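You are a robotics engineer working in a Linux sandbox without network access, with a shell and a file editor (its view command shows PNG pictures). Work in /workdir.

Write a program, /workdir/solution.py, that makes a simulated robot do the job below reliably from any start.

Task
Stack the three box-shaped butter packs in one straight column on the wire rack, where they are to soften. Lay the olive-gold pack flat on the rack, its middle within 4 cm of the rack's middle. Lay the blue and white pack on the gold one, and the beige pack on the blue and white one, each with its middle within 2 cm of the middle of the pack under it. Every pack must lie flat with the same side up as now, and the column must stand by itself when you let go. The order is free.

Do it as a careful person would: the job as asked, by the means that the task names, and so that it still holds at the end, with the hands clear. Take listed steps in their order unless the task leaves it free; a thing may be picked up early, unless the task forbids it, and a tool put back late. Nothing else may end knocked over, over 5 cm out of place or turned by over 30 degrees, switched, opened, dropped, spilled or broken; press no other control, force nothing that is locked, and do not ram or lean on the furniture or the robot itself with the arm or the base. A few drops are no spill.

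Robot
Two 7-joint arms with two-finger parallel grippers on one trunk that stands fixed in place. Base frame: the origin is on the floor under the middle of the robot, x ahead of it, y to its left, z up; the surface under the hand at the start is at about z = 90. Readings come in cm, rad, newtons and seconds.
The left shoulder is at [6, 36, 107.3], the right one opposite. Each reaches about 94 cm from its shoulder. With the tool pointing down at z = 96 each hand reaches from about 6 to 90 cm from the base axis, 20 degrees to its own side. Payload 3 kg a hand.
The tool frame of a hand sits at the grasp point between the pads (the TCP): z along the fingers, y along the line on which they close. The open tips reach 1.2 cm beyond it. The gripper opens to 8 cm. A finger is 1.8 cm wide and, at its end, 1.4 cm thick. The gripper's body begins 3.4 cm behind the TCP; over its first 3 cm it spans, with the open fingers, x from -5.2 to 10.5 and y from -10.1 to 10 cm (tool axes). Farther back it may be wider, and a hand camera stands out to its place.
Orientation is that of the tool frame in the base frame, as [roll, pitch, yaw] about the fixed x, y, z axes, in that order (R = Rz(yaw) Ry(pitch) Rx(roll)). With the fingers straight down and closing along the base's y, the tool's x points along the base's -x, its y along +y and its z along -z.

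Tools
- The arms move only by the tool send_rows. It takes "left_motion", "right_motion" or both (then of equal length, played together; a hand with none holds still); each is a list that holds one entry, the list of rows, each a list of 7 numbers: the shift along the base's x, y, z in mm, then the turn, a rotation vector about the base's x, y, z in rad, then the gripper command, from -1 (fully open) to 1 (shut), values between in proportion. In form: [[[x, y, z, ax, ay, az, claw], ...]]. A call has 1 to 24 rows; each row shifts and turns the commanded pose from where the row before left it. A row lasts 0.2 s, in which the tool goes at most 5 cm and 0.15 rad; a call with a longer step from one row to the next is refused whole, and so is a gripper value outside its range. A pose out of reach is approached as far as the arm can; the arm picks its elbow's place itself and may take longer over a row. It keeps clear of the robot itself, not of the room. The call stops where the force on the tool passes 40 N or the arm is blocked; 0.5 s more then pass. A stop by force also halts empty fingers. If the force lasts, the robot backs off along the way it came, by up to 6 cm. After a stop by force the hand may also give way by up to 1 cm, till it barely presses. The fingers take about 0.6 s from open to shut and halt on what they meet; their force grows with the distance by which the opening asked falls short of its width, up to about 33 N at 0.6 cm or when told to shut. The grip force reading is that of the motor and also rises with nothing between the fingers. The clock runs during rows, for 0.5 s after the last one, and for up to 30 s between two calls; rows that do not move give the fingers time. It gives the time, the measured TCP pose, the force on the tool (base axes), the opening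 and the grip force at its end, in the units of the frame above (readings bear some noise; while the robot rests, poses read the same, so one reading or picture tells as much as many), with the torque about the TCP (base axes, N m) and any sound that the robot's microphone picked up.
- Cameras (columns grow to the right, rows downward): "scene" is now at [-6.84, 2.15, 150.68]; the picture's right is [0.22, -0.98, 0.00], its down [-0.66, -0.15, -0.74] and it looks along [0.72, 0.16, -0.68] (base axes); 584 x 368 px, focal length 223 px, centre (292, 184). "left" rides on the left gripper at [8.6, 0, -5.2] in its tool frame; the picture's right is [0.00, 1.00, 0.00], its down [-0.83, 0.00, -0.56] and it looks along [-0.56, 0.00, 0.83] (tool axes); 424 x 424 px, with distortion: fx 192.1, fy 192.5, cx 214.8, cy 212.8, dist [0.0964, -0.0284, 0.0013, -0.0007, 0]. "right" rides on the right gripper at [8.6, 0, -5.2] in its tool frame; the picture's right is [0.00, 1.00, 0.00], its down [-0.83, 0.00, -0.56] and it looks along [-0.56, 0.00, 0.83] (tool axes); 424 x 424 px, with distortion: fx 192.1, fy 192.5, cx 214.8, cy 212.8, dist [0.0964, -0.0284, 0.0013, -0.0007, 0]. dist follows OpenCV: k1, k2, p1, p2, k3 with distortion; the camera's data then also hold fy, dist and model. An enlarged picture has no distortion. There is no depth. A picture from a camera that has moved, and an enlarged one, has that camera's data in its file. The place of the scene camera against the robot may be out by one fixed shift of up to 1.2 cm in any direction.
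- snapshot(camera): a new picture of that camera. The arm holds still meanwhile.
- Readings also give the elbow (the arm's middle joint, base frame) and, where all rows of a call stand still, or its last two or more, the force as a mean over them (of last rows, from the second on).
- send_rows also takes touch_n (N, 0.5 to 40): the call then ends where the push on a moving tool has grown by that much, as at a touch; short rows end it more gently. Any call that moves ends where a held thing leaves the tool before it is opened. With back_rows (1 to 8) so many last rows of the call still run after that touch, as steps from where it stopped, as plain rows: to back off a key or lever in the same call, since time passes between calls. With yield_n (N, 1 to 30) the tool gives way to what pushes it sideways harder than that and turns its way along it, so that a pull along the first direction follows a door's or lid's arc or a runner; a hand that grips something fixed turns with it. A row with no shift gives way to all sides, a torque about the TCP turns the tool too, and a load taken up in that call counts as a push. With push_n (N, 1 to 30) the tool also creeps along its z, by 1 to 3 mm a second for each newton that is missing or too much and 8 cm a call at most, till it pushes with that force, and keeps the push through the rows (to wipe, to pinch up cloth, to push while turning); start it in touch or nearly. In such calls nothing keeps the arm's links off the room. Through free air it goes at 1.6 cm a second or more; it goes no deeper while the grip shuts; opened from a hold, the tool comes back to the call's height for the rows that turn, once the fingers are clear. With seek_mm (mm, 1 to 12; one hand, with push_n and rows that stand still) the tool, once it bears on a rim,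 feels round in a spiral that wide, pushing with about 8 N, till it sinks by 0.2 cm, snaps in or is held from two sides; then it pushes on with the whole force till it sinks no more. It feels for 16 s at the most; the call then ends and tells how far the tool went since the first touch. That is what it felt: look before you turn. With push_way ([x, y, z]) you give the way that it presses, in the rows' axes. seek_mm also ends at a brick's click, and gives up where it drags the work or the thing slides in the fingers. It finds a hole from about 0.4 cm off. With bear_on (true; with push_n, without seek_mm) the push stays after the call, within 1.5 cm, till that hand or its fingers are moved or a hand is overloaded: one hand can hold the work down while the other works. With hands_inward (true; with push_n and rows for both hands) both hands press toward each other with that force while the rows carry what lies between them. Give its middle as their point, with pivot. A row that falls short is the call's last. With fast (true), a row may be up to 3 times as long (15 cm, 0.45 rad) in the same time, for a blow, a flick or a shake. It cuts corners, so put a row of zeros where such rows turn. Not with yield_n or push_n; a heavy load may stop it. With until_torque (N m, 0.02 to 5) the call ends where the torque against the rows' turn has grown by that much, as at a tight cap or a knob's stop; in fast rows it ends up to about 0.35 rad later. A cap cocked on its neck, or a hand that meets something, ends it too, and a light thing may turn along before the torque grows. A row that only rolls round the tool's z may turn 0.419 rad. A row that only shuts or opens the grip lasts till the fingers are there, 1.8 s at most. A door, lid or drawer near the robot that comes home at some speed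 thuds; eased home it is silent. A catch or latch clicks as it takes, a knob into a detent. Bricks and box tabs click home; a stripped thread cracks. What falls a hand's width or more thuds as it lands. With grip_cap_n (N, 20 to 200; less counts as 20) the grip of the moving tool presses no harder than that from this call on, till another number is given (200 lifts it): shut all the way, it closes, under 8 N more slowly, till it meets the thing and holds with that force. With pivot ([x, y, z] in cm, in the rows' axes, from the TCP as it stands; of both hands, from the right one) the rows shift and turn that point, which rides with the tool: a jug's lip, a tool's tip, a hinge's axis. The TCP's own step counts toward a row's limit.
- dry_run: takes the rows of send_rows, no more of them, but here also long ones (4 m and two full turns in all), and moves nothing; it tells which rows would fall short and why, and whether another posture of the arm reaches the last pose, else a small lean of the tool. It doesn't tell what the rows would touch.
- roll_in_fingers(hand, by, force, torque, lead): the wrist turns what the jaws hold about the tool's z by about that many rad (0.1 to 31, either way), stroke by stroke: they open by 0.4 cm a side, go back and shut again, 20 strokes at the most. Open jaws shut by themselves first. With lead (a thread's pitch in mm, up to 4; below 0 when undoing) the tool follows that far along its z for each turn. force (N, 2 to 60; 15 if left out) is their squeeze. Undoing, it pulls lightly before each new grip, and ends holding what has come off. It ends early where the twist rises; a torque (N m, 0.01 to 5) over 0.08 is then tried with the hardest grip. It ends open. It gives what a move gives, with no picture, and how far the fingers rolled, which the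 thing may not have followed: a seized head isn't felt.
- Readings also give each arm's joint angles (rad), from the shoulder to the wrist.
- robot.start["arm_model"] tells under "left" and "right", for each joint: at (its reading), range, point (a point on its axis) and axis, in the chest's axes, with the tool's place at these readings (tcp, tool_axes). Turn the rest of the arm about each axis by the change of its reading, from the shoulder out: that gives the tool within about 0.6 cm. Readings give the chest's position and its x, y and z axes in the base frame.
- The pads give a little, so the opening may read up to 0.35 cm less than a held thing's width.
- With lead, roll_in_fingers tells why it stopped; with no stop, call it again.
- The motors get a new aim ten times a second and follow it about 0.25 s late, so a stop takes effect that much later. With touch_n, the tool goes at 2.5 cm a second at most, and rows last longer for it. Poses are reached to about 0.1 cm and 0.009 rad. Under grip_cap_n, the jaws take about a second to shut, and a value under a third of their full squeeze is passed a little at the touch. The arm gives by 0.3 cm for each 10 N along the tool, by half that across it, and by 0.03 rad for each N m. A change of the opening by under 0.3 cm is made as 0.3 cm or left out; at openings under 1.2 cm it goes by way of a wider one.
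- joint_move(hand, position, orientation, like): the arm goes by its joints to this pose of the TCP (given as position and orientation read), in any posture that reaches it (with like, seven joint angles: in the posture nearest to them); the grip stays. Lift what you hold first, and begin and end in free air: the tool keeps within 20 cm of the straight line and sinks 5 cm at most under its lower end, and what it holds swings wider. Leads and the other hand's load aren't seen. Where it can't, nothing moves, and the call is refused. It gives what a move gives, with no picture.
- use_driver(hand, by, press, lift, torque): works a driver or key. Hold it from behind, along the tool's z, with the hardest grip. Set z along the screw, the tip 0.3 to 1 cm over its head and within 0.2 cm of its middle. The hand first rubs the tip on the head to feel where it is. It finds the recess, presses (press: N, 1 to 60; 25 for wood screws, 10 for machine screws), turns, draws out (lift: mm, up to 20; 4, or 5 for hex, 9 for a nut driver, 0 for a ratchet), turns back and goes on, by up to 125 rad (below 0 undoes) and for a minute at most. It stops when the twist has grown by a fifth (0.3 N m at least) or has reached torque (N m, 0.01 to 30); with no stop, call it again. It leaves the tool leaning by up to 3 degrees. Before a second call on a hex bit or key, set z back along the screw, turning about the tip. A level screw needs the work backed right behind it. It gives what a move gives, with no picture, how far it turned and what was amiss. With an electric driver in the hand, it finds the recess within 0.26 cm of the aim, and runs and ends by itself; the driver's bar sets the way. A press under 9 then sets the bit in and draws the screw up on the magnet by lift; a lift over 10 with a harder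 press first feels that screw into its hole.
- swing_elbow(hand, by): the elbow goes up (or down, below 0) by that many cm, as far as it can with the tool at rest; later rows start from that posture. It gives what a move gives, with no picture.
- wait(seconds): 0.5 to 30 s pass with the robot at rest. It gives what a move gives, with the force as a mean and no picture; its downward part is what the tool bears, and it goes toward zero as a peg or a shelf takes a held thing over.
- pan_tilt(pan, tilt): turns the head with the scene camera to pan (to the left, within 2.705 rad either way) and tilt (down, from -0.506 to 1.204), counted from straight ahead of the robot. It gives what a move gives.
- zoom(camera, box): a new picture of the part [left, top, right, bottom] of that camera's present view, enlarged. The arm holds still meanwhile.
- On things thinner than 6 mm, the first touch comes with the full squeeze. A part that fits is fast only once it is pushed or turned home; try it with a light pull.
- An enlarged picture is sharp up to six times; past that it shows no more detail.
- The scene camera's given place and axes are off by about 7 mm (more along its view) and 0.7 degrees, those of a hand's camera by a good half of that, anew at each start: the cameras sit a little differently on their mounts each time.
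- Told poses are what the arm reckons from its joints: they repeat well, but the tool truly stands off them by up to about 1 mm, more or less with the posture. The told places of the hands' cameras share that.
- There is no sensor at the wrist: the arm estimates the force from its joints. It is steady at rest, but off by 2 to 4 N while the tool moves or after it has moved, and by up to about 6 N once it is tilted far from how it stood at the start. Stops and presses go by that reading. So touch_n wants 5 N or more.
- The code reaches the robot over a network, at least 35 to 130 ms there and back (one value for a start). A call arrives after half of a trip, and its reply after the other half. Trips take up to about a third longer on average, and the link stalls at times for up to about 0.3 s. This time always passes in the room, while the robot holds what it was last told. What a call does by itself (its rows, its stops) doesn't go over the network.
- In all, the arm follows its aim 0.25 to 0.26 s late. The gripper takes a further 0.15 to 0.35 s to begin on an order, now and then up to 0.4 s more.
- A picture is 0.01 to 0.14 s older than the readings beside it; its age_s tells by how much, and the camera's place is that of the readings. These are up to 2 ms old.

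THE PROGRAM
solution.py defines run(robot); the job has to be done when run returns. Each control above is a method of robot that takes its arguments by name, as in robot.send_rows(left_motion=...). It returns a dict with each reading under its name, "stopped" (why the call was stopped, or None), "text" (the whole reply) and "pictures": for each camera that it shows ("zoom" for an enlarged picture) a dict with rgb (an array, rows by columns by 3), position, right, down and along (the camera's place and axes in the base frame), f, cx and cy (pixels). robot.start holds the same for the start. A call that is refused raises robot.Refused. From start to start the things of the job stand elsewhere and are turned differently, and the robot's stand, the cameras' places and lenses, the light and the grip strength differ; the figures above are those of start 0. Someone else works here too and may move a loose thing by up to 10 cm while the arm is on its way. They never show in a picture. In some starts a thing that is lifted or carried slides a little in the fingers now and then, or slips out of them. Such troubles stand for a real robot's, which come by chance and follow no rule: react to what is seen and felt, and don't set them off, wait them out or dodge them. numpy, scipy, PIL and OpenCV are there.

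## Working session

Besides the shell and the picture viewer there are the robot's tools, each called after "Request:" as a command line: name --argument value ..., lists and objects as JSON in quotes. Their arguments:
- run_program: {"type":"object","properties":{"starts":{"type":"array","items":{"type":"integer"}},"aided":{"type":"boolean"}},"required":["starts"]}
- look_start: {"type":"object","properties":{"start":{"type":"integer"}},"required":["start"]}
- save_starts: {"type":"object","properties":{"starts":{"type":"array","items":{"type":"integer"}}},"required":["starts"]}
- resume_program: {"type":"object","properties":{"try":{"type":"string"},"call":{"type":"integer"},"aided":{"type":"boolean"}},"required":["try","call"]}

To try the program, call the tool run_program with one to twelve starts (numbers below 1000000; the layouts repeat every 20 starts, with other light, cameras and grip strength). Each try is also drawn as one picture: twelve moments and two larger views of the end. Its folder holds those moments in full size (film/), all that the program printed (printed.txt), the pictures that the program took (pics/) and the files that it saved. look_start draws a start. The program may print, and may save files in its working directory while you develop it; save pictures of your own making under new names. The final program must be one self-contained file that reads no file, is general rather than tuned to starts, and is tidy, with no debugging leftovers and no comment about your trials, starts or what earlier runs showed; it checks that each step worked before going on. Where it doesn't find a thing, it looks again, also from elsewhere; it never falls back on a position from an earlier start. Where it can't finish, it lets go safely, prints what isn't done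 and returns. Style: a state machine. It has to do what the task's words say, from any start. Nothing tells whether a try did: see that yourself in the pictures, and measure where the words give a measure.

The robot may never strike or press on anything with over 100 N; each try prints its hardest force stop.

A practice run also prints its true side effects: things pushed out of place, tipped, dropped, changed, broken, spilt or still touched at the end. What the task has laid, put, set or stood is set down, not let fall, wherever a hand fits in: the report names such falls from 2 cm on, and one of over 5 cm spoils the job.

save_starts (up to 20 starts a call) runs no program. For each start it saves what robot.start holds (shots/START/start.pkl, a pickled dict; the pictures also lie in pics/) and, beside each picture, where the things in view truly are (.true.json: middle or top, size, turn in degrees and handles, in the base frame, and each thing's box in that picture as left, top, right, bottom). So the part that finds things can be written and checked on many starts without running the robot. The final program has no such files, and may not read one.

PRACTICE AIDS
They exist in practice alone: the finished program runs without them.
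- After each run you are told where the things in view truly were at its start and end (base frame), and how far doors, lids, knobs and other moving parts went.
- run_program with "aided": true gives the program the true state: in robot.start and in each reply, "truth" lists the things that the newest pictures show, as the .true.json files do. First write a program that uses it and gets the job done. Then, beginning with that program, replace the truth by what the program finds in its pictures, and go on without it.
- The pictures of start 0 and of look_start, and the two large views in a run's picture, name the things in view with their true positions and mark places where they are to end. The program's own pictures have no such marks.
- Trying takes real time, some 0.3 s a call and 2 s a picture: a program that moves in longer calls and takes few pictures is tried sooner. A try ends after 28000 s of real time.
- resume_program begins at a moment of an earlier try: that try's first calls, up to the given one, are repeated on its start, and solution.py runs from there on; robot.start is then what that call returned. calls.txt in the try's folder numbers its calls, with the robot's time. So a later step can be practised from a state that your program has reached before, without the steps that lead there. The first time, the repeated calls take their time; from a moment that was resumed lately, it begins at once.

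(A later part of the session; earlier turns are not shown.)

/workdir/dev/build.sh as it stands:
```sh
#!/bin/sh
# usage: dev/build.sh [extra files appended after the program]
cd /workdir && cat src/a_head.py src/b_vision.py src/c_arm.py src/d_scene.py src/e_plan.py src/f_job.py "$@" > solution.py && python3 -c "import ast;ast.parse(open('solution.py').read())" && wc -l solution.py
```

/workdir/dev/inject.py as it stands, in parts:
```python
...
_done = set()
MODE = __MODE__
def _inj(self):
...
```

```bash
cd /workdir && cat src/e_plan.py src/f_job.py
```

```text
# ------------------------------------------------------------------------------ planning

LEANS = {0.0, 0.17, 0.35}  # a leaning hand reaches farther
RELAY_COST = 1.5  # of setting a pack down on the way, so that it can be taken anew


def level_lean(held):
    """The hand's lean at which a pack with this pose in the tool's frame is level."""
    return np.arctan2(-held.axes[0, 2], -held.axes[2, 2])


@dataclass
class Hold:
    """One way for a hand to be at a pack."""
    arm: Arm
    pack: Pose
    stance: Stance
    cost: float

    def __post_init__(self):
        self.level = round(level_lean(self.stance.pose.inverse() @ self.pack), 2)


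@dataclass
class Plan:
    """Taking a pack and releasing it elsewhere; with `slides`, pressing on it and sliding it there."""
    name: str
    take: Hold
    release: Hold
    onto: str = None
    slides: bool = False

    @property
    def cost(self):
        here, take, release = self.take.arm.stance, self.take.stance, self.release.stance
        way = np.linalg.norm(here.point - take.point) + np.linalg.norm(take.point - release.point)
        return self.take.cost + self.release.cost + 0.01 * way + 0.3 * take.turn_to(release) + 0.1 * here.turn_to(take)


def cheapest(options):
    return min(options, key=lambda option: option.cost, default=None)


class Planner:
    """Chooses the arm, the hand's heading and lean, and the place for the next pack."""

    def __init__(self, scene, arms):
        self.scene, self.arms = scene, arms
        self.failures = []

    def plan(self, to_do):
        name, scene = to_do[0], self.scene
        in_way = [other for other in to_do[1:] if other not in scene.missing
                  and (other in scene.lying_on(name) or scene.packs[other].apart(scene.goal(name)) < 14)]
        if in_way:
            name = max(in_way, key=lambda other: scene.packs[other].centre[2])
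            return self.aside(name, self.grasps(scene.packs[name], scene.terrain(name))) or self.slide(name)
        return self.to_column(name) or self.slide(name)

    def _hold(self, arm, pack, stance, terrain, hand):
        """The hold with its cost, or None if the arm can't reach it or the hand has no room."""
        slack = min(arm.slack(stance), arm.slack(stance.backed(HOVER)))
        if slack < 0.1:
            return None
        body = np.array([stance.backed(by).pose.to_outer(hand) for by in (0, HOVER / 2, HOVER)])
        if terrain.clearance(body, 0.5).min() < 0.3:
            return None
        tight = terrain.clearance(body, 2.0).min() < 0.3
        failed = sum(hold.arm is arm and hold.stance.turn_to(stance) < 0.1 and hold.pack.apart(pack) < 1.5
                     for hold in self.failures)
        return Hold(arm, pack, stance, abs(stance.lean) + max(0, 2 - slack) + tight + failed)

    def grasps(self, pack, terrain, leans=LEANS):
        """All ways to have the open fingers round the pack's width."""
        found = []
        for arm, turn, lean in itertools.product(self.arms, (0, np.pi), sorted(leans)):
            deep, shallow = (Stance(pack.centre + rise * UP, wrap(pack.yaw + turn), lean)
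                             for rise in (0.3 + 2 * abs(lean), 1.4))
            found.append(self._hold(arm, pack, deep, terrain, OPEN_HAND)
                         or self._hold(arm, pack, shallow, terrain, OPEN_HAND))
        return [hold for hold in found if hold]

    @staticmethod
    def transfer(name, takes, releases, onto=None):
        return cheapest(Plan(name, take, release, onto) for take in takes for release in releases
                        if take.arm is release.arm and take.level == release.level)

    def aside(self, name, takes):
        terrain, leans = self.scene.terrain(name), {take.level for take in takes}
        releases = [hold for place in self.scene.spare_places(name) for hold in self.grasps(place, terrain, leans)]
        return self.transfer(name, takes, releases)

    def to_column(self, name):
        """Straight to the column, or to a place from which an arm can take it on."""
        scene, terrain = self.scene, self.scene.terrain(name)
        takes = self.grasps(scene.packs[name], terrain)
        goal = scene.goal(name) if scene.under(name) else self.column_foot()
        leans = LEANS | {take.level for take in takes}
        releases = self.grasps(goal, terrain, leans)
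        best = self.transfer(name, takes, releases, scene.under(name))
        cost = best.cost if best else np.inf
        for place in scene.spare_places(name) if cost > RELAY_COST + 1 else ():
            between = self.grasps(place, terrain, leans)
            legs = self.transfer(name, takes, between), self.transfer(name, between, releases)
            if all(legs) and legs[0].cost + legs[1].cost + RELAY_COST < cost:
                best, cost = legs[0], legs[0].cost + legs[1].cost + RELAY_COST
        return best

    def column_foot(self):
        """The lowest pack's goal, turned so that the packs are brought there most easily."""
        scene, bare = self.scene, Terrain([])
        takes = {name: self.grasps(Pose.flat(*pose.centre, pose.yaw), bare) for name, pose in scene.packs.items()}

        def effort(foot):
            total = 0.0
            for name in takes:
                releases = self.grasps(foot.shifted(ORDER.index(name) * 2 * PACK_HALF[2] * UP), bare)
                direct = self.transfer(name, takes[name], releases)
                by_relay = cheapest(releases).cost + RELAY_COST + 2 if releases else 20
                total += min(direct.cost, by_relay) if direct else by_relay
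            return total

        middle = scene.goal(ORDER[0]).centre
        return min((Pose.flat(*middle, yaw) for yaw in np.arange(0, 180, 10) * DEG), key=effort)

    def slide(self, name):
        """Sliding a pack that is too far off or hemmed in to where it can be gripped."""
        pack, terrain = self.scene.packs[name], self.scene.terrain(name)
        known = [self.scene.rack, *self.scene.first_seen.values()]
        plans = []
        for direction, length in itertools.product(np.arange(0, 360, 30) * DEG, (4, 8)):
            shift = turn_z(direction)[:, 0] * length
            end = pack.shifted(shift)
            swept = np.array([pack.shifted(share * shift).to_outer(SOLE) for share in (0.4, 0.7, 1)])
            grasp = cheapest(self.grasps(end, terrain))
            astray = min(map(end.apart, known)) > max(min(map(pack.apart, known)), 8)
            if not grasp or astray or terrain.height(swept).max() > pack.centre[2] - 1:
                continue
            spot = pack.to_outer(0.2 * PACK_HALF * (unit(shift) @ pack.axes)) + (PACK_HALF[2] + 1.3) * UP
            for arm, turn, lean in itertools.product(self.arms, np.arange(-90, 91, 45), (0, 15, 25, 32, 38, 42)):
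                stance = Stance(spot, arm.bearing(spot) + turn * DEG, lean * DEG)
                take = self._hold(arm, pack, stance, terrain, SHUT_HAND)
                release = take and self._hold(arm, end, stance.shifted(shift), terrain, SHUT_HAND)
                if release:
                    release.cost += 2 * grasp.cost
                    plans.append(Plan(name, take, release, slides=True))
        return cheapest(plans)


# ------------------------------------------------------------------------- state machine

class State(Enum):
    SURVEY = auto()
    CALIBRATE = auto()
    SEARCH = auto()
    INSPECT = auto()
    PLAN = auto()
    APPROACH = auto()
    SLIDE = auto()
    GRASP = auto()
    CARRY = auto()
    ALIGN = auto()
    SET_DOWN = auto()
    RECOVER = auto()
    FINISH = auto()
    END = auto()


MAX_STEPS, MAX_SETBACKS, MAX_REPEATS, MAX_INSPECTIONS = 300, 25, 6, 4


def in_fingers(tool, pack):
    """The pack's pose in the tool's frame, with the pads lying flat on its sides."""
    held = tool.inverse() @ pack
    return Pose(held.centre * (1, 0, 1), Stance(UP, 0, level_lean(held)).pose.axes.T)


class Job:
    """Each state is a method of the same name, which gives the next state."""

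    def __init__(self, robot):
        self.robot = robot
        self.arms = [Arm(robot, side) for side in ("left", "right")]
        self.head = Head(robot)
        self.scene = Scene()
        self.planner = Planner(self.scene, self.arms)
        self.task = None
        self.held = None  # the gripped pack's pose in the tool's frame
        self.calibrated = False
        self.inspections = 0

    def run(self):
        state, setbacks, visits = State.SURVEY, 0, Counter()
        for step in itertools.count():
            if state is State.END:
                return
            if step > MAX_STEPS or setbacks > MAX_SETBACKS:
                state = State.FINISH
            if state in (State.SURVEY, State.RECOVER):
                visits.clear()
            visits[state] += 1
            try:
                if visits[state] > MAX_REPEATS:
                    raise Setback("the measurements do not settle")
                state = getattr(self, state.name.lower())()
            except (Setback, self.robot.Refused) as reason:
                print(f"{state.name.lower()}: {reason}")
                setbacks += 1
                state = State.RECOVER

    @property
    def arm(self):
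        return self.task.take.arm

    def _park(self, but=None):
        for arm in self.arms:
            if arm is not but:
                arm.park(self.scene.terrain())

    def _look_over(self, arm, point):
        self._park(but=arm)
        return arm.look_over(point, self.scene.terrain())

    def survey(self):
        self._park()
        self.scene.update(self.head.look(WORK_AREA), ("rack", *ORDER))
        if self.scene.missing:
            return State.SEARCH
        return State.PLAN if self.calibrated else State.CALIBRATE

    def calibrate(self):
        """Measures the packs with the nearest hand's camera, and corrects the head camera by them."""
        scene, seen = self.scene, dict(self.scene.packs)
        middle = np.median([pose.centre for pose in seen.values()], axis=0)
        arm = min(self.arms, key=lambda arm: np.linalg.norm(arm.shoulder - middle))
        self.calibrated = True
        scene.update(self._look_over(arm, middle), ORDER)
        self.head.correct((seen[name], scene.packs[name]) for name in ORDER if name not in scene.missing)
        scene.first_seen.clear()
        return State.SURVEY

    def search(self):
        for view in self._other_views():
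            self.scene.update(view, set(self.scene.missing))
            if not self.scene.missing:
                break
        return State.PLAN

    def _other_views(self):
        for arm in self.arms:
            for x, y in ((55, 20), (55, 0), (75, 12)):
                yield self._look_over(arm, np.array([x, np.sign(arm.shoulder[1]) * y, TABLE_Z]))
        self._park()
        for area in SIDE_AREAS:
            yield self.head.look(area)

    def plan(self):
        to_do = self.scene.to_do()
        if not to_do or self.scene.missing & {"rack", to_do[0]}:
            return State.FINISH
        self.task = self.planner.plan(to_do)
        return State.APPROACH if self.task else State.INSPECT

    def inspect(self):
        """Has a closer look, with each hand in turn, at a pack for which no move was found."""
        self.inspections += 1
        if self.inspections > MAX_INSPECTIONS:
            return State.FINISH
        scene, to_do = self.scene, self.scene.to_do()
        scene.update(self._look_over(self.arms[self.inspections % 2], scene.packs[to_do[0]].centre), to_do)
        return State.SEARCH if scene.missing else State.PLAN

    def approach(self):
        """Hovers over the pack, and goes on only if it lies where the plan expects it."""
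        scene, name, take = self.scene, self.task.name, self.task.take
        self._park(but=self.arm)
        self.arm.travel(take.stance.backed(HOVER), scene.terrain())
        scene.update(self.arm.look(), [name])
        if name in scene.missing:
            raise Setback(f"the {name} pack is no longer there")
        pack = scene.packs[name]
        off, turned = pack.centre - take.pack.centre, wrap(pack.yaw - take.pack.yaw, np.pi)
        take.stance = take.stance.shifted(off)
        if self.task.slides:
            return State.SLIDE if np.linalg.norm(off) < 2 else State.PLAN
        take.stance.heading += turned
        return State.GRASP if np.linalg.norm(off) < 0.6 and abs(turned) < 7 * DEG else State.PLAN

    def slide(self):
        arm, name, stance = self.arm, self.task.name, self.task.take.stance
        print(f"Sliding the {name} pack to where it can be gripped.")
        arm.grip(SHUT)
        arm.move([stance.shifted(2.5 * UP)], 1.5)
        if not arm.feel(stance.shifted(-UP), 0.4, 5) or arm.pose.centre[2] > stance.point[2] + 1.5:
            raise Setback(f"the top of the {name} pack was not felt")
        shift = self.task.release.pack.centre - self.task.take.pack.centre
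        arm.follow([arm.stance.shifted(shift)], 0.6, push_n=8, push_way=[0, 0, -1])
        self.scene.packs[name] = self.task.release.pack
        arm.move([arm.stance.backed(HOVER)])
        arm.grip(OPEN)
        return State.SURVEY

    def grasp(self):
        arm, name = self.arm, self.task.name
        pack = self.scene.packs[name]
        if arm.feel(self.task.take.stance, 0.5, 8):
            raise Setback(f"the fingers met something on their way round the {name} pack")
        view = arm.look()
        found = fit(PackMatch(view, name, self.scene.blocks(name)), [pack], (1.5, 1, 1, 0, 0, 0.04),
                    turn_z(arm.stance.heading), np.array([0, 0, 0.01, 0, 0, 1]))
        depth_error = view.axes[2] * (pack.centre[2] - found.pose.centre[2]) / view.axes[2, 2]
        seen = found.pose.shifted(depth_error)
        if found.quality < FAIR_FIT or seen.apart(pack) > 1.0:
            raise Setback(f"the {name} pack is not squarely between the fingers")
        arm.grip(SHUT)
        if not arm.holds_pack:
            raise Setback(f"the fingers did not close on the {name} pack")
        if pack.tilt < TILTED:
            arm.camera_shift = arm.camera_shift + depth_error @ arm.pose.axes
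        self.held = in_fingers(arm.pose, seen)
        return State.CARRY

    def _release_stance(self):
        """Where the hand has to be for the pack, as it sits in the fingers, to lie at its goal."""
        release = self.task.release
        heading = release.stance.heading + wrap(release.pack.yaw - release.stance.heading, np.pi)
        stance = Stance(release.pack.centre, heading, level_lean(self.held))
        return stance.shifted(-stance.pose.axes @ self.held.centre)

    def _check_hold(self):
        if not self.arm.holds_pack:
            raise Setback(f"the {self.task.name} pack slipped out of the fingers")

    def carry(self):
        release = self._release_stance()
        if self.arm.slack(release) < -0.6:
            raise Setback(f"the {self.task.name} pack can't be brought to its place in this grip")
        self.arm.travel(release.shifted(CARRY_GAP * UP), self.scene.terrain(self.task.name), self.held)
        self._check_hold()
        return State.ALIGN

    def align(self):
        """Measures the pack in the fingers and the pack under it in one picture."""
        arm, task = self.arm, self.task
        view, frame = arm.look(), turn_z(arm.stance.heading)
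        self._check_hold()
        found = fit(PackMatch(view, task.name), [arm.pose @ self.held], (1.2, 0.4, 0.8, 0, 0.1, 0), frame,
                    np.array([0.005, 0.01, 0.02, 0, 1.5, 0]))
        if found.quality > FAIR_FIT:
            held = in_fingers(arm.pose, found.pose)
            turned = abs(level_lean(held) - level_lean(self.held)) > 4 * DEG
            self.held = held if turned else Pose(held.centre, self.held.axes)
        if task.onto:
            lower = fit(PackMatch(view, task.onto, [(found.pose, PACK_HALF)]), [self.scene.packs[task.onto]],
                        (2.5, 2.5, 0, 0, 0, 0.08), frame, np.array([0.002, 0.002, 0, 0, 0, 2]))
            if lower.quality < FAIR_FIT or lower.shown < 0.25:
                raise Setback(f"the {task.onto} pack is no longer under the hand")
            sight_error = (arm.pose @ self.held).centre - found.pose.centre
            self.scene.packs[task.onto] = lower.pose.shifted(sight_error * LEVEL)
            task.release.pack = self.scene.goal(task.name)
        off = (self._release_stance().point - arm.pose.centre) * LEVEL
        return State.CARRY if np.linalg.norm(off) > 1.2 else State.SET_DOWN

    def set_down(self):
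        arm, name, release = self.arm, self.task.name, self._release_stance()
        arm.move([release.shifted(2.5 * UP)], 1.5)
        for tolerance in (0.5, 0.5, 1.0 if self.task.onto else 2.0):
            touched = arm.feel(release.shifted(-1.3 * UP), 0.3, 6)
            self._check_hold()
            if touched and arm.pose.centre[2] < release.point[2] + tolerance:
                break
        else:
            raise Setback(f"the {name} pack did not meet its support at the right height")
        laid = Pose.flat(*(arm.pose @ self.held).centre[:2], self.task.release.pack.centre[2], arm.stance.heading)
        self.scene.packs[name] = laid
        print(f"The {name} pack is set down at x = {laid.centre[0]:.1f}, y = {laid.centre[1]:.1f}.")
        self._let_go(arm)
        return State.SURVEY

    def _let_go(self, arm):
        self.held = None
        arm.grip(OPEN)
        arm.follow([arm.within_reach(arm.stance.backed(HOVER))], 2.5)

    def recover(self):
        """Frees the hand: a pack that it still holds is put aside, else it opens and backs off."""
        if self.task is None:
            return State.SURVEY
        arm, name = self.arm, self.task.name
        if self.held is None:
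            self.planner.failures.append(self.task.take)
        elif arm.holds_pack:
            self.planner.failures.append(self.task.release)
            aside = self.planner.aside(name, [Hold(arm, arm.pose @ self.held, arm.stance, 0)])
            self.task = aside or self.task
            return State.CARRY if aside else State.FINISH
        else:
            pack = arm.pose @ self.held
            support = self.scene.terrain(name).height(pack.centre[None])[0]
            self.scene.packs[name] = Pose.flat(*pack.centre[:2], support + PACK_HALF[2], pack.yaw)
        self._let_go(arm)
        self.task = None
        return State.SURVEY

    def finish(self):
        """Leaves the hands empty and clear, and tells how far the job has come."""
        to_do = self.scene.to_do()
        try:
            for arm in self.arms:
                if arm.holds_pack:
                    arm.feel(arm.stance.shifted((TABLE_Z + 1.5 - arm.pose.centre[2]) * UP), 0.4, 6)
                if arm.claw == SHUT:
                    self._let_go(arm)
                arm.park(self.scene.terrain())
        except (Setback, self.robot.Refused) as reason:
            print(f"The hands could not be drawn clear: {reason}")
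        if self.scene.missing:
            print(f"Not found: {', '.join(sorted(self.scene.missing))}.")
        print(f"Not done, still to be stacked: {', '.join(to_do)}." if to_do else "The column stands on the rack.")
        return State.END


def run(robot):
    Job(robot).run()
```

```bash
cd /workdir && cat dev/inject.py && cat dev/hook.py && cat dev/lg.sh && sed "s/__MODE__/dict(blue=(3.5,11), beige=(3.5,12))/" dev/inject.py > dev/inj_now.py; dev/build.sh dev/hook.py dev/inj_now.py
```

```text
# ---- fault injection (not part of the final program)
_carry = Job.carry
_done = set()
MODE = __MODE__
def _inj(self):
    t = self.task
    rng = np.random.default_rng(int(self.robot.start['pictures']['scene']['rgb'].sum()) + len(_done))
    mode = MODE.get(t.name)
    if t.name not in _done and mode and (t.onto or t.name == 'gold'):
        _done.add(t.name)
        rel = self._release_stance().shifted(CARRY_GAP * UP)
        line = self.arm.stance.line_to(rel, 0.2)
        packs = [s.pose @ self.held for s in line]
        if mode == 'rim':
            d = rng.uniform(0.5, 4)
            out = np.array([(np.abs(self.scene.rack.to_inner(p.centre)) - RACK_HALF)[:2].max() for p in packs])
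        else:
            d = rng.uniform(*mode)
            out = np.array([p.apart(t.release.pack) for p in packs])
        s = line[int(np.argmin(np.abs(out - d)))]
        self.arm.travel(s, self.scene.terrain(t.name), self.held)
        if self.arm.holds_pack:
            self.arm.grip(OPEN); self.arm.grip(SHUT) if 0 else None
            self.arm.claw = OPEN
            _log('INJECT', t.name, mode, round(d, 1), _s(self.arm.stance))
        raise Setback('injected drop')
    return _carry(self)
Job.carry = _inj


# ---- development logging (not part of the final program)
import time, traceback, pickle, builtins
_f = open('log.txt', 'w')
def _log(*a): builtins.print(*a, file=_f, flush=True)
def print(*a): _log('PRINT', *a); builtins.print(*a)
def _p(p): return 'None' if p is None else f'({p.centre[0]:.1f},{p.centre[1]:.1f},{p.centre[2]:.1f} y{p.yaw/DEG:.0f} t{p.tilt/DEG:.0f})'
def _s(s): return f'[{s.point[0]:.1f},{s.point[1]:.1f},{s.point[2]:.1f} h{s.heading/DEG:.0f} l{s.lean/DEG:.0f}]'
PICS = []
CTX = {'state': 'init'}
_view_init = View.__init__
def _vi(self, picture, shift=0.0, turn=np.eye(3)):
    _view_init(self, picture, shift, turn); PICS.append(dict(tag=CTX['state'], pic=picture, shift=shift, turn=turn, scene=pickle.dumps({k: (p.centre, p.axes) for k, p in {**CTX['job'].scene.packs, 'rack': CTX['job'].scene.rack}.items() if p}) if 'job' in CTX else None, truth=CTX.get('truth'), r={a.side: {k: v for k, v in a.readings.items() if k.startswith(a.side)} for a in CTX['job'].arms} if 'job' in CTX else None)); _log('   pic', len(PICS) - 1)
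View.__init__ = _vi
_fit = fit
def fit(match, seeds, spread, *a, **k):
    f = _fit(match, seeds, spread, *a, **k)
    _log(f'     fit {getattr(match, "name", "rack")} n{len(seeds)} {_p(f.pose)} s{f.score:.2f} q{f.quality:.2f} v{f.shown:.2f}'); return f
_pm = PackMatch.__init__
def _pmi(self, view, name, blocks=()): _pm(self, view, name, blocks); self.name = name
PackMatch.__init__ = _pmi
def _wrap(n):
    m = getattr(Job, n)
    def w(self):
        CTX['state'], CTX['job'] = n, self; t = time.process_time()
        _log(f"{max(a.readings['clock'] for a in self.arms):6.1f} {n.upper()}")
        r = m(self)
        if n in ('survey', 'calibrate', 'search', 'approach'): _log('   ', {k: _p(p) for k, p in self.scene.packs.items()}, 'rack', _p(self.scene.rack), 'turn', (Rotation.from_matrix(self.head.turn).as_rotvec() / DEG).round(1), 'missing', self.scene.missing)
        if n == 'plan' and self.task: T = self.task; _log('   ', T.name, T.take.arm.side, _s(T.take.stance), '->', _s(T.release.stance), 'onto', T.onto, 'slides', T.slides, f'cost {T.cost:.2f}')
        if n in ('grasp', 'align'): _log('    held', self.held.centre.round(2), round(level_lean(self.held) / DEG, 1), 'cam', self.arm.camera_shift.round(2), 'goal', _p(self.task.release.pack))
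        if time.process_time() - t > 3: _log(f'    cpu {time.process_time() - t:.1f}')
        return r
    setattr(Job, n, w)
for _n in State:
    if _n is not State.END: _wrap(_n.name.lower())
_send = Arm._send
def _snd(self, rows, **o):
    r = _send(self, rows, **o); R = self.readings
    if r or o: _log('    send', _s(self.stance), o, str(r)[:110], 'F', R[self.side + '_ft_force'], 'op', self.opening)
    if 'truth' in R: _log('      truth', [(t['centre'], t['yaw'], t['tilt']) for t in R['truth'] if t['name'] in ('butter pack', 'cooling rack') and 'centre' in t]); CTX['truth'] = R['truth']
    return r
Arm._send = _snd
_run = run
def run(robot):
    try: _run(robot)
    except Exception: print(traceback.format_exc())
    finally: pickle.dump(PICS, open('log.pkl', 'wb'))
#!/bin/sh
# usage: lg.sh run  (compact log)
sed 's/stopped in row/row/; s/: the force on the tool changed by as much as was asked.* F \[/ TOUCH F[/; s/ turn \[.*missing/ miss/; s/set()//; s/: the held thing left.*/ SLIP/; s/slides False//; s/'"'"'//g' runs/$1/log.txt | grep -v cpu
1228 solution.py
```

Request:
run_program --starts '[103,104,105,109,110,112]' --aided true

```text
start 103: the program ran to its end; ended at 162 s after 86 calls; force stops 0; side effects: none; picture: runs/017_start103/film.png
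truly, at the start (base frame, cm): butter pack middle [46.0, -10.0, 92.0], turned -90.0 degrees; cooling rack top [63.6, 11.0, 91.8], turned 5.0 degrees; butter pack middle [59.0, -10.0, 92.0], turned -90.0 degrees; butter pack middle [72.0, -10.0, 92.0], turned -90.0 degrees; cooling rack middle [63.6, 11.0, 90.9], turned 5.0 degrees; clear cake box middle [50.2, 41.2, 91.8], turned -60.0 degrees
truly, at the end (base frame, cm): butter pack middle [62.1, 10.8, 93.8], turned -90.0 degrees; butter pack middle [62.1, 10.8, 97.8], turned -90.0 degrees; butter pack middle [62.0, 10.9, 101.8], turned -91.0 degrees; clear cake box middle [50.2, 41.2, 91.8], turned -60.0 degrees; cake box lid middle [64.0, 49.2, 94.3], turned to 162.0 degrees (shut 0.0, open 162.0); pumpkin cake middle [77.3, 45.3, 92.5]; cooling rack middle [63.6, 11.0, 90.9], turned 5.0 degrees; paper square middle [78.2, 47.1, 90.1], its own corners [[73.4, 55.8, 90.0], [69.0, 43.9, 90.0], [83.7, 37.8, 90.0], [84.0, 51.8, 90.5]], 100% lying open
truly, parts that move: cake box lid turns from 0 (shut) to 162 (open) degrees: 162 at the start, 162 to 162 on the way, 162 at the end
The gold pack is set down at x = 62.1, y = 10.3.
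carry: injected drop
grasp: the blue pack is not squarely between the fingers
The blue pack is set down at x = 62.0, y = 10.5.
carry: injected drop
The beige pack is set down at x = 62.0, y = 10.8.
The column stands on the rack.

start 104: the program ran to its end; ended at 156 s after 79 calls; force stops 0; side effects: none; picture: runs/017_start104/film.png
truly, at the start (base frame, cm): butter pack middle [51.0, -10.0, 92.0], turned -90.0 degrees; cooling rack top [74.4, 15.5, 91.8], turned -174.0 degrees; butter pack middle [64.0, -10.0, 92.0], turned -90.0 degrees; butter pack middle [77.0, -10.0, 92.0], turned -90.0 degrees; cooling rack middle [74.4, 15.5, 90.9], turned -174.0 degrees; clear cake box middle [55.2, 41.2, 91.8], turned -60.0 degrees; cake box lid middle [69.0, 49.2, 94.3], turned to 162.0 degrees (shut 0.0, open 162.0)
truly, at the end (base frame, cm): butter pack middle [73.6, 15.2, 93.8], turned -120.0 degrees; butter pack middle [73.6, 15.4, 97.8], turned -120.0 degrees; butter pack middle [73.6, 15.3, 101.8], turned -121.0 degrees; clear cake box middle [55.2, 41.2, 91.8], turned -60.0 degrees; cake box lid middle [69.0, 49.2, 94.3], turned to 162.0 degrees (shut 0.0, open 162.0); cooling rack middle [74.4, 15.5, 90.9], turned -174.0 degrees; pumpkin cake middle [82.3, 45.3, 92.5]; paper square middle [83.2, 47.1, 90.1], its own corners [[78.4, 55.8, 90.0], [74.0, 43.9, 90.0], [88.7, 37.8, 90.0], [89.0, 51.8, 90.5]], 100% lying open
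truly, parts that move: cake box lid turns from 0 (shut) to 162 (open) degrees: 162 at the start, 162 to 162 on the way, 162 at the end
carry: stopped in row 5 (left hand): the held thing left the tool; the commanded pose is now the measured one
The gold pack is set down at x = 73.6, y = 15.3.
carry: stopped in row 7 (left hand): the held thing left the tool; the commanded pose is now the measured one
The blue pack is set down at x = 73.6, y = 15.5.
carry: injected drop
The beige pack is set down at x = 73.7, y = 15.4.
The column stands on the rack.

start 105: the program ran to its end; ended at 166 s after 94 calls; force stops 0; side effects: butter pack tipped; picture: runs/017_start105/film.png
truly, at the start (base frame, cm): butter pack middle [51.0, -10.0, 92.0], turned -90.0 degrees; cooling rack top [69.7, 13.8, 91.8], turned 173.0 degrees; butter pack middle [64.0, -10.0, 92.0], turned -90.0 degrees; butter pack middle [77.0, -10.0, 92.0], turned -90.0 degrees; cooling rack middle [69.7, 13.8, 90.9], turned 173.0 degrees; clear cake box middle [55.2, 41.2, 91.8], turned -60.0 degrees; cake box lid middle [69.0, 49.2, 94.3], turned to 162.0 degrees (shut 0.0, open 162.0); pumpkin cake middle [82.3, 45.3, 92.5]
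truly, at the end (base frame, cm): butter pack middle [68.9, 14.1, 93.8], turned -93.0 degrees; cooling rack top [69.7, 13.8, 91.8], turned 173.0 degrees; butter pack middle [68.9, 14.0, 97.8], turned -92.0 degrees; butter pack middle [68.9, 14.1, 101.8], turned 88.0 degrees; clear cake box middle [55.2, 41.2, 91.8], turned -60.0 degrees; cake box lid middle [69.0, 49.2, 94.3], turned to 162.0 degrees (shut 0.0, open 162.0); cooling rack middle [69.7, 13.8, 90.9], turned 173.0 degrees; pumpkin cake middle [82.3, 45.3, 92.5]; paper square middle [83.2, 47.1, 90.1], its own corners [[78.4, 55.8, 90.0], [74.0, 43.9, 90.0], [88.7, 37.8, 90.0], [89.0, 51.8, 90.5]], 100% lying open
truly, parts that move: cake box lid turns from 0 (shut) to 162 (open) degrees: 162 at the start, 162 to 162 on the way, 162 at the end
Sliding the gold pack to where it can be gripped.
The gold pack is set down at x = 68.9, y = 14.0.
carry: injected drop
The blue pack is set down at x = 68.9, y = 14.0.
carry: injected drop
The beige pack is set down at x = 68.9, y = 13.9.
The column stands on the rack.

start 109: the program ran to its end; ended at 132 s after 73 calls; force stops 0; side effects: none; picture: runs/017_start109/film.png
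truly, at the start (base frame, cm): butter pack middle [51.0, -10.0, 92.0], turned -90.0 degrees; cooling rack top [63.0, 15.6, 91.8], turned -5.0 degrees; butter pack middle [64.0, -10.0, 92.0], turned -90.0 degrees; butter pack middle [77.0, -10.0, 92.0], turned -90.0 degrees; cooling rack middle [63.0, 15.6, 90.9], turned -5.0 degrees; clear cake box middle [55.2, 41.2, 91.8], turned -60.0 degrees; cake box lid middle [69.0, 49.2, 94.3], turned to 162.0 degrees (shut 0.0, open 162.0)
truly, at the end (base frame, cm): butter pack middle [61.8, 15.3, 93.8], turned -89.0 degrees; cooling rack top [63.0, 15.6, 91.8], turned -5.0 degrees; butter pack middle [61.6, 15.2, 97.8], turned -86.0 degrees; butter pack middle [61.8, 15.1, 101.8], turned -86.0 degrees; clear cake box middle [55.2, 41.2, 91.8], turned -60.0 degrees; cake box lid middle [69.0, 49.2, 94.3], turned to 162.0 degrees (shut 0.0, open 162.0); cooling rack middle [63.0, 15.6, 90.9], turned -5.0 degrees; pumpkin cake middle [82.3, 45.3, 92.5]; paper square middle [83.2, 47.1, 90.1], its own corners [[78.4, 55.8, 90.0], [74.0, 43.9, 90.0], [88.7, 37.8, 90.0], [89.0, 51.8, 90.5]], 100% lying open
truly, parts that move: cake box lid turns from 0 (shut) to 162 (open) degrees: 162 at the start, 162 to 162 on the way, 162 at the end
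The gold pack is set down at x = 61.8, y = 14.7.
carry: injected drop
The blue pack is set down at x = 61.6, y = 14.7.
carry: stopped in row 8 (right hand): the held thing left the tool; the commanded pose is now the measured one
The beige pack is set down at x = 61.9, y = 14.6.
The column stands on the rack.

start 110: the program ran to its end; ended at 562 s after 237 calls; force stops 1, the hardest at 40 N; side effects: butter pack tipped; butter pack was dropped, not set down; picture: runs/017_start110/film.png
truly, at the start (base frame, cm): butter pack middle [51.0, -10.0, 92.0], turned -90.0 degrees; cooling rack top [67.5, 13.6, 91.8], turned 169.0 degrees; butter pack middle [64.0, -10.0, 92.0], turned -90.0 degrees; butter pack middle [77.0, -10.0, 92.0], turned -90.0 degrees; cooling rack middle [67.5, 13.6, 90.9], turned 169.0 degrees; clear cake box middle [55.2, 41.2, 91.8], turned -60.0 degrees; cake box lid middle [69.1, 49.2, 94.3], turned to 162.0 degrees (shut 0.0, open 162.0); pumpkin cake middle [82.3, 45.3, 92.5]
truly, at the end (base frame, cm): butter pack middle [67.3, 14.4, 93.8], turned -99.0 degrees; cooling rack top [67.5, 13.5, 91.8], turned 170.0 degrees; butter pack middle [67.7, 14.3, 97.8], turned -95.0 degrees; butter pack middle [76.2, 3.6, 96.8], turned 121.0 degrees; clear cake box middle [55.2, 41.2, 91.8], turned -60.0 degrees; cake box lid middle [69.1, 49.2, 94.3], turned to 162.0 degrees (shut 0.0, open 162.0); cooling rack middle [67.5, 13.5, 90.9], turned 170.0 degrees; pumpkin cake middle [82.3, 45.3, 92.5]; paper square middle [83.3, 47.0, 90.1], its own corners [[78.4, 55.8, 90.0], [74.0, 43.9, 90.0], [88.7, 37.8, 90.0], [89.0, 51.7, 90.5]], 100% lying open
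truly, parts that move: cake box lid turns from 0 (shut) to 162 (open) degrees: 162 at the start, 162 to 162 on the way, 162 at the end
The gold pack is set down at x = 67.3, y = 13.7.
carry: injected drop
The blue pack is set down at x = 67.7, y = 14.4.
carry: injected drop
approach: stopped in row 7 (left hand): the force on the tool passed its limit at 40 N (the readings are from after the stop); the commanded pose is now the measured one
approach: the beige pack is no longer there
approach: the beige pack is no longer there
approach: the beige pack is no longer there
approach: the beige pack is no longer there
approach: the beige pack is no longer there
approach: the beige pack is no longer there
approach: the beige pack is no longer there
approach: the beige pack is no longer there
approach: the beige pack is no longer there
approach: the beige pack is no longer there
approach: the beige pack is no longer there
approach: the beige pack is no longer there
approach: the beige pack is no longer there
approach: the beige pack is no longer there
approach: the beige pack is no longer there
approach: the beige pack is no longer there
approach: the right arm fell short
approach: the beige pack is no longer there
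approach: the beige pack is no longer there
approach: the beige pack is no longer there
approach: the beige pack is no longer there
approach: the beige pack is no longer there
approach: the beige pack is no longer there
Not found: beige.
Not done, still to be stacked: beige.

start 112: the program ran to its end; ended at 190 s after 88 calls; force stops 0; side effects: butter pack tipped; butter pack was dropped, not set down; picture: runs/017_start112/film.png
truly, at the start (base frame, cm): butter pack middle [51.0, -10.0, 92.0], turned -90.0 degrees; cooling rack top [70.9, 15.5, 91.8], turned -7.0 degrees; butter pack middle [64.0, -10.0, 92.0], turned -90.0 degrees; butter pack middle [77.0, -10.0, 92.0], turned -90.0 degrees; cooling rack middle [70.9, 15.5, 90.9], turned -7.0 degrees; clear cake box middle [55.2, 41.2, 91.8], turned -60.0 degrees; cake box lid middle [69.1, 49.2, 94.3], turned to 162.0 degrees (shut 0.0, open 162.0); pumpkin cake middle [82.3, 45.3, 92.5]
truly, at the end (base frame, cm): butter pack middle [70.2, 16.0, 93.8], turned -111.0 degrees; butter pack middle [70.2, 15.9, 97.8], turned -110.0 degrees; butter pack middle [77.4, 5.8, 94.9], turned -124.0 degrees; clear cake box middle [55.2, 41.2, 91.8], turned -60.0 degrees; cake box lid middle [69.1, 49.2, 94.3], turned to 162.0 degrees (shut 0.0, open 162.0); cooling rack middle [70.9, 15.5, 90.9], turned -7.0 degrees; pumpkin cake middle [82.3, 45.3, 92.5]; paper square middle [83.3, 47.0, 90.1], its own corners [[78.4, 55.8, 90.0], [74.0, 43.9, 90.0], [88.7, 37.8, 90.0], [89.0, 51.7, 90.5]], 100% lying open
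truly, parts that move: cake box lid turns from 0 (shut) to 162 (open) degrees: 162 at the start, 162 to 162 on the way, 162 at the end
The gold pack is set down at x = 70.3, y = 16.5.
carry: injected drop
The blue pack is set down at x = 69.9, y = 15.5.
carry: injected drop
plan: the measurements do not settle
Not done, still to be stacked: beige.
```

View /workdir/runs/017_start105/film.png

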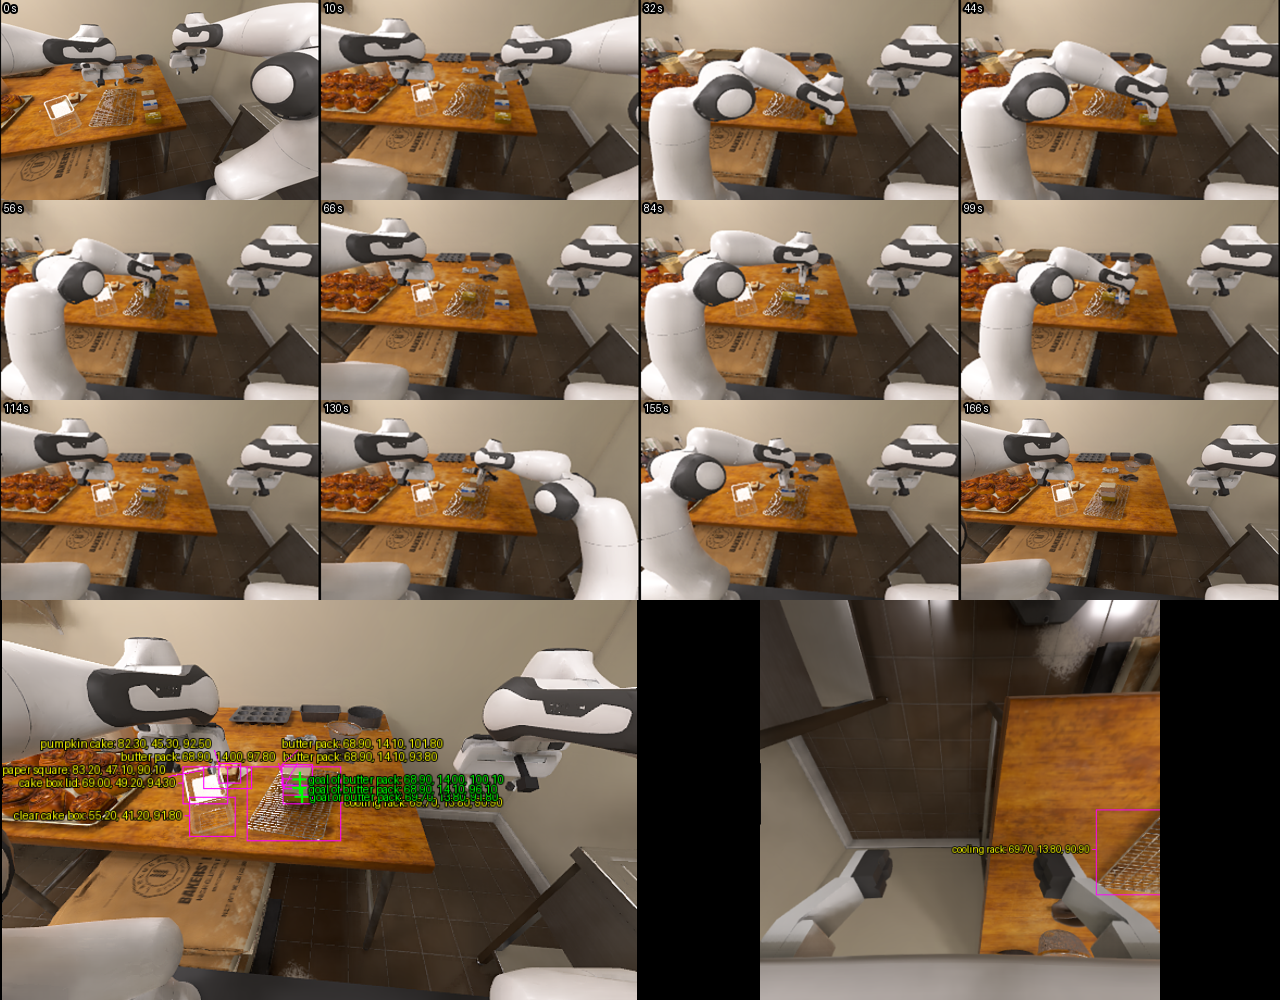

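```bash
cd /workdir && dev/lg.sh 017_start105 | grep -v "fit \|pic " | tail -42 | cut -c1-260; echo; for d in runs/00[789]_* runs/016_*; do if [ -f $d/log.txt ] && grep -q "held thing left" $d/log.txt; then echo $d; dev/lg.sh $(basename $d) | grep -v "fit \|pic " | grep -B6 "SLIP" | grep -- "->\|send.*SLIP" | cut -c1-150; fi; done
```

```text
      truth [([68.9, 14.1, 93.8], -93.0, 0), ([68.9, 14.0, 97.8], -92.0, 0), ([70.0, -3.7, 93.0], 79.0, 168), ([69.7, 13.8, 90.9], 173.0, 0)]
INJECT beige (3.5, 12) 7.3 [71.0,7.3,106.1 h88 l20]
PRINT carry: injected drop
 131.4 RECOVER
      truth [([68.9, 14.1, 93.8], -93.0, 0), ([68.9, 14.0, 97.8], -92.0, 0), ([70.1, -3.7, 93.0], 79.0, 169), ([69.7, 13.8, 90.9], 173.0, 0)]
      truth [([68.9, 14.1, 93.8], -93.0, 0), ([68.9, 14.0, 97.8], -92.0, 0), ([70.1, -3.7, 93.0], 79.0, 169), ([69.7, 13.8, 90.9], 173.0, 0)]
 133.6 SURVEY
      truth [([68.9, 14.1, 93.8], -93.0, 0), ([68.9, 14.0, 97.8], -92.0, 0), ([70.1, -3.7, 93.0], 79.0, 169), ([69.7, 13.8, 90.9], 173.0, 0)]
    {gold: (68.4,14.3,93.8 y-92 t0), blue: (68.2,14.2,97.8 y-92 t0), beige: (69.7,-3.4,93.0 y79 t12)} rack (68.9,14.0,90.9 y172 t0) miss 
 137.7 PLAN
    beige left [69.7,-3.4,93.3 h-101 l0] -> [68.2,14.2,102.5 h-92 l12] onto blue  cost 2.18
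 137.7 APPROACH
      truth [([68.9, 14.1, 93.8], -93.0, 0), ([68.9, 14.0, 97.8], -92.0, 0), ([70.1, -3.7, 93.0], 79.0, 169), ([69.7, 13.8, 90.9], 173.0, 0)]
    {gold: (68.4,14.3,93.8 y-92 t0), blue: (68.2,14.2,97.8 y-92 t0), beige: (70.2,-3.9,92.9 y79 t10)} rack (68.9,14.0,90.9 y172 t0) miss 
 143.3 PLAN
    beige left [70.2,-3.9,93.2 h-101 l0] -> [68.2,14.2,102.5 h-92 l10] onto blue  cost 0.54
 143.3 APPROACH
      truth [([68.9, 14.1, 93.8], -93.0, 0), ([68.9, 14.0, 97.8], -92.0, 0), ([70.1, -3.7, 93.0], 79.0, 169), ([69.7, 13.8, 90.9], 173.0, 0)]
    {gold: (68.4,14.3,93.8 y-92 t0), blue: (68.2,14.2,97.8 y-92 t0), beige: (70.2,-3.9,92.9 y79 t11)} rack (68.9,14.0,90.9 y172 t0) miss 
 145.0 GRASP
    send [70.2,-4.0,93.2 h-101 l0] {touch_n: 8} None F [1.3, 1.8, 1.8] op 7.99
      truth [([68.9, 14.1, 93.8], -93.0, 0), ([68.9, 14.0, 97.8], -92.0, 0), ([70.1, -3.7, 93.0], 79.0, 169), ([69.7, 13.8, 90.9], 173.0, 0)]
      truth [([68.9, 14.1, 93.8], -93.0, 0), ([68.9, 14.0, 97.8], -92.0, 0), ([70.3, -3.7, 93.0], 79.0, 169), ([69.7, 13.8, 90.9], 173.0, 0)]
    held [-0.09  0.    0.37] 10.5 cam [-0.31  0.    0.45] goal (68.2,14.2,101.8 y-92 t0)
 151.4 CARRY
      truth [([68.9, 14.1, 93.8], -93.0, 0), ([68.9, 14.0, 97.8], -92.0, 0), ([68.3, 14.5, 105.1], 88.0, 179), ([69.7, 13.8, 90.9], 173.0, 0)]
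 155.2 ALIGN
    held [-0.01  0.    0.17] 10.5 cam [-0.31  0.    0.45] goal (68.9,13.9,101.8 y-92 t0)
 155.2 SET_DOWN
      truth [([68.9, 14.1, 93.8], -93.0, 0), ([68.9, 14.0, 97.8], -92.0, 0), ([68.9, 14.1, 104.2], 88.0, 179), ([69.7, 13.8, 90.9], 173.0, 0)]
    send [68.9,13.9,102.2 h-92 l11] {touch_n: 6} row 10 (left hand) TOUCH F[0.6, 0.9, 0.8] op 6.19
      truth [([68.9, 14.1, 93.8], -93.0, 0), ([68.9, 14.0, 97.8], -92.0, 0), ([68.9, 14.1, 101.8], 88.0, 180), ([69.7, 13.8, 90.9], 173.0, 0)]
PRINT The beige pack is set down at x = 68.9, y = 13.9.
      truth [([68.9, 14.1, 93.8], -93.0, 0), ([68.9, 14.0, 97.8], -92.0, 0), ([68.9, 14.1, 101.8], 88.0, 180), ([69.7, 13.8, 90.9], 173.0, 0)]
      truth [([68.9, 14.1, 93.8], -93.0, 0), ([68.9, 14.0, 97.8], -92.0, 0), ([68.9, 14.1, 101.8], 88.0, 180), ([69.7, 13.8, 90.9], 173.0, 0)]
 161.7 SURVEY
      truth [([68.9, 14.1, 93.8], -93.0, 0), ([68.9, 14.0, 97.8], -92.0, 0), ([68.9, 14.1, 101.8], 88.0, 180), ([69.7, 13.8, 90.9], 173.0, 0)]
    {gold: (68.2,14.3,93.8 y87 t0), blue: (68.6,14.3,97.8 y87 t0), beige: (68.8,14.6,101.8 y-85 t0)} rack (68.9,14.0,90.9 y172 t0) miss 
 165.5 PLAN
    beige left [70.2,-3.9,93.2 h-101 l0] -> [68.2,14.2,102.5 h-92 l10] onto blue  cost 1.15
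 165.5 FINISH
PRINT The column stands on the rack.

runs/007_start0
    send [69.3,-6.7,97.5 h-87 l0] {} row 5 (left hand) SLIP
    send [69.5,-7.0,97.1 h-88 l0] {} row 4 (left hand) SLIP
    send [69.8,-6.9,97.7 h-87 l10] {} row 4 (left hand) SLIP
runs/008_start18
    send [65.0,7.5,99.9 h-90 l0] {} row 11 (left hand) SLIP
    send [73.7,5.0,99.3 h89 l20] {} row 11 (right hand) SLIP
    send [56.8,0.9,99.0 h-91 l10] {} row 4 (left hand) SLIP
runs/008_start2
    send [56.0,1.3,99.6 h-90 l0] {} row 7 (left hand) SLIP
    send [65.3,-0.4,98.2 h-87 l1] {} row 5 (left hand) SLIP
    send [65.8,-0.6,98.6 h-88 l10] {} row 5 (left hand) SLIP
runs/008_start6
    send [64.2,-2.3,97.5 h-90 l1] {} row 4 (left hand) SLIP
    send [56.4,-3.6,97.7 h-89 l10] {} row 5 (left hand) SLIP
runs/009_start109
    send [53.5,-5.2,98.6 h88 l0] {} row 6 (right hand) SLIP
    send [63.8,-7.3,96.2 h89 l-0] {} row 5 (right hand) SLIP
    send [63.9,-6.4,97.3 h-91 l-0] {} row 5 (left hand) SLIP
    send [72.7,-3.6,98.1 h87 l10] {} row 8 (right hand) SLIP
    send [73.3,-4.9,98.2 h87 l20] {} row 5 (right hand) SLIP
    send [72.9,-3.4,98.1 h-91 l20] {} row 6 (left hand) SLIP
    send [73.0,-3.4,97.7 h-90 l10] {} row 6 (left hand) SLIP
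runs/009_start113
    send [63.8,-11.7,97.2 h90 l-0] {} row 4 (right hand) SLIP
runs/009_start115
    send [54.4,-6.0,98.5 h-89 l0] {} row 6 (left hand) SLIP
runs/009_start116
    send [69.4,-5.9,97.4 h-93 l-0] {} row 5 (left hand) SLIP
    send [81.0,-6.7,99.3 h85 l20] {} row 5 (right hand) SLIP
runs/016_start207
    send [58.8,-0.2,98.7 h-91 l0] {} row 7 (left hand) SLIP
runs/016_start211
    send [57.2,7.1,99.3 h-90 l-0] {} row 11 (left hand) SLIP
runs/016_start216
    send [58.6,-10.2,98.5 h-97 l-0] {} row 7 (left hand) SLIP
    send [59.2,-10.0,99.4 h-97 l-0] {} row 5 (left hand) SLIP
runs/016_start218
    send [56.5,-1.7,95.6 h-87 l0] {} row 4 (left hand) SLIP
    send [67.8,-0.8,95.7 h-90 l0] {} row 5 (left hand) SLIP
```

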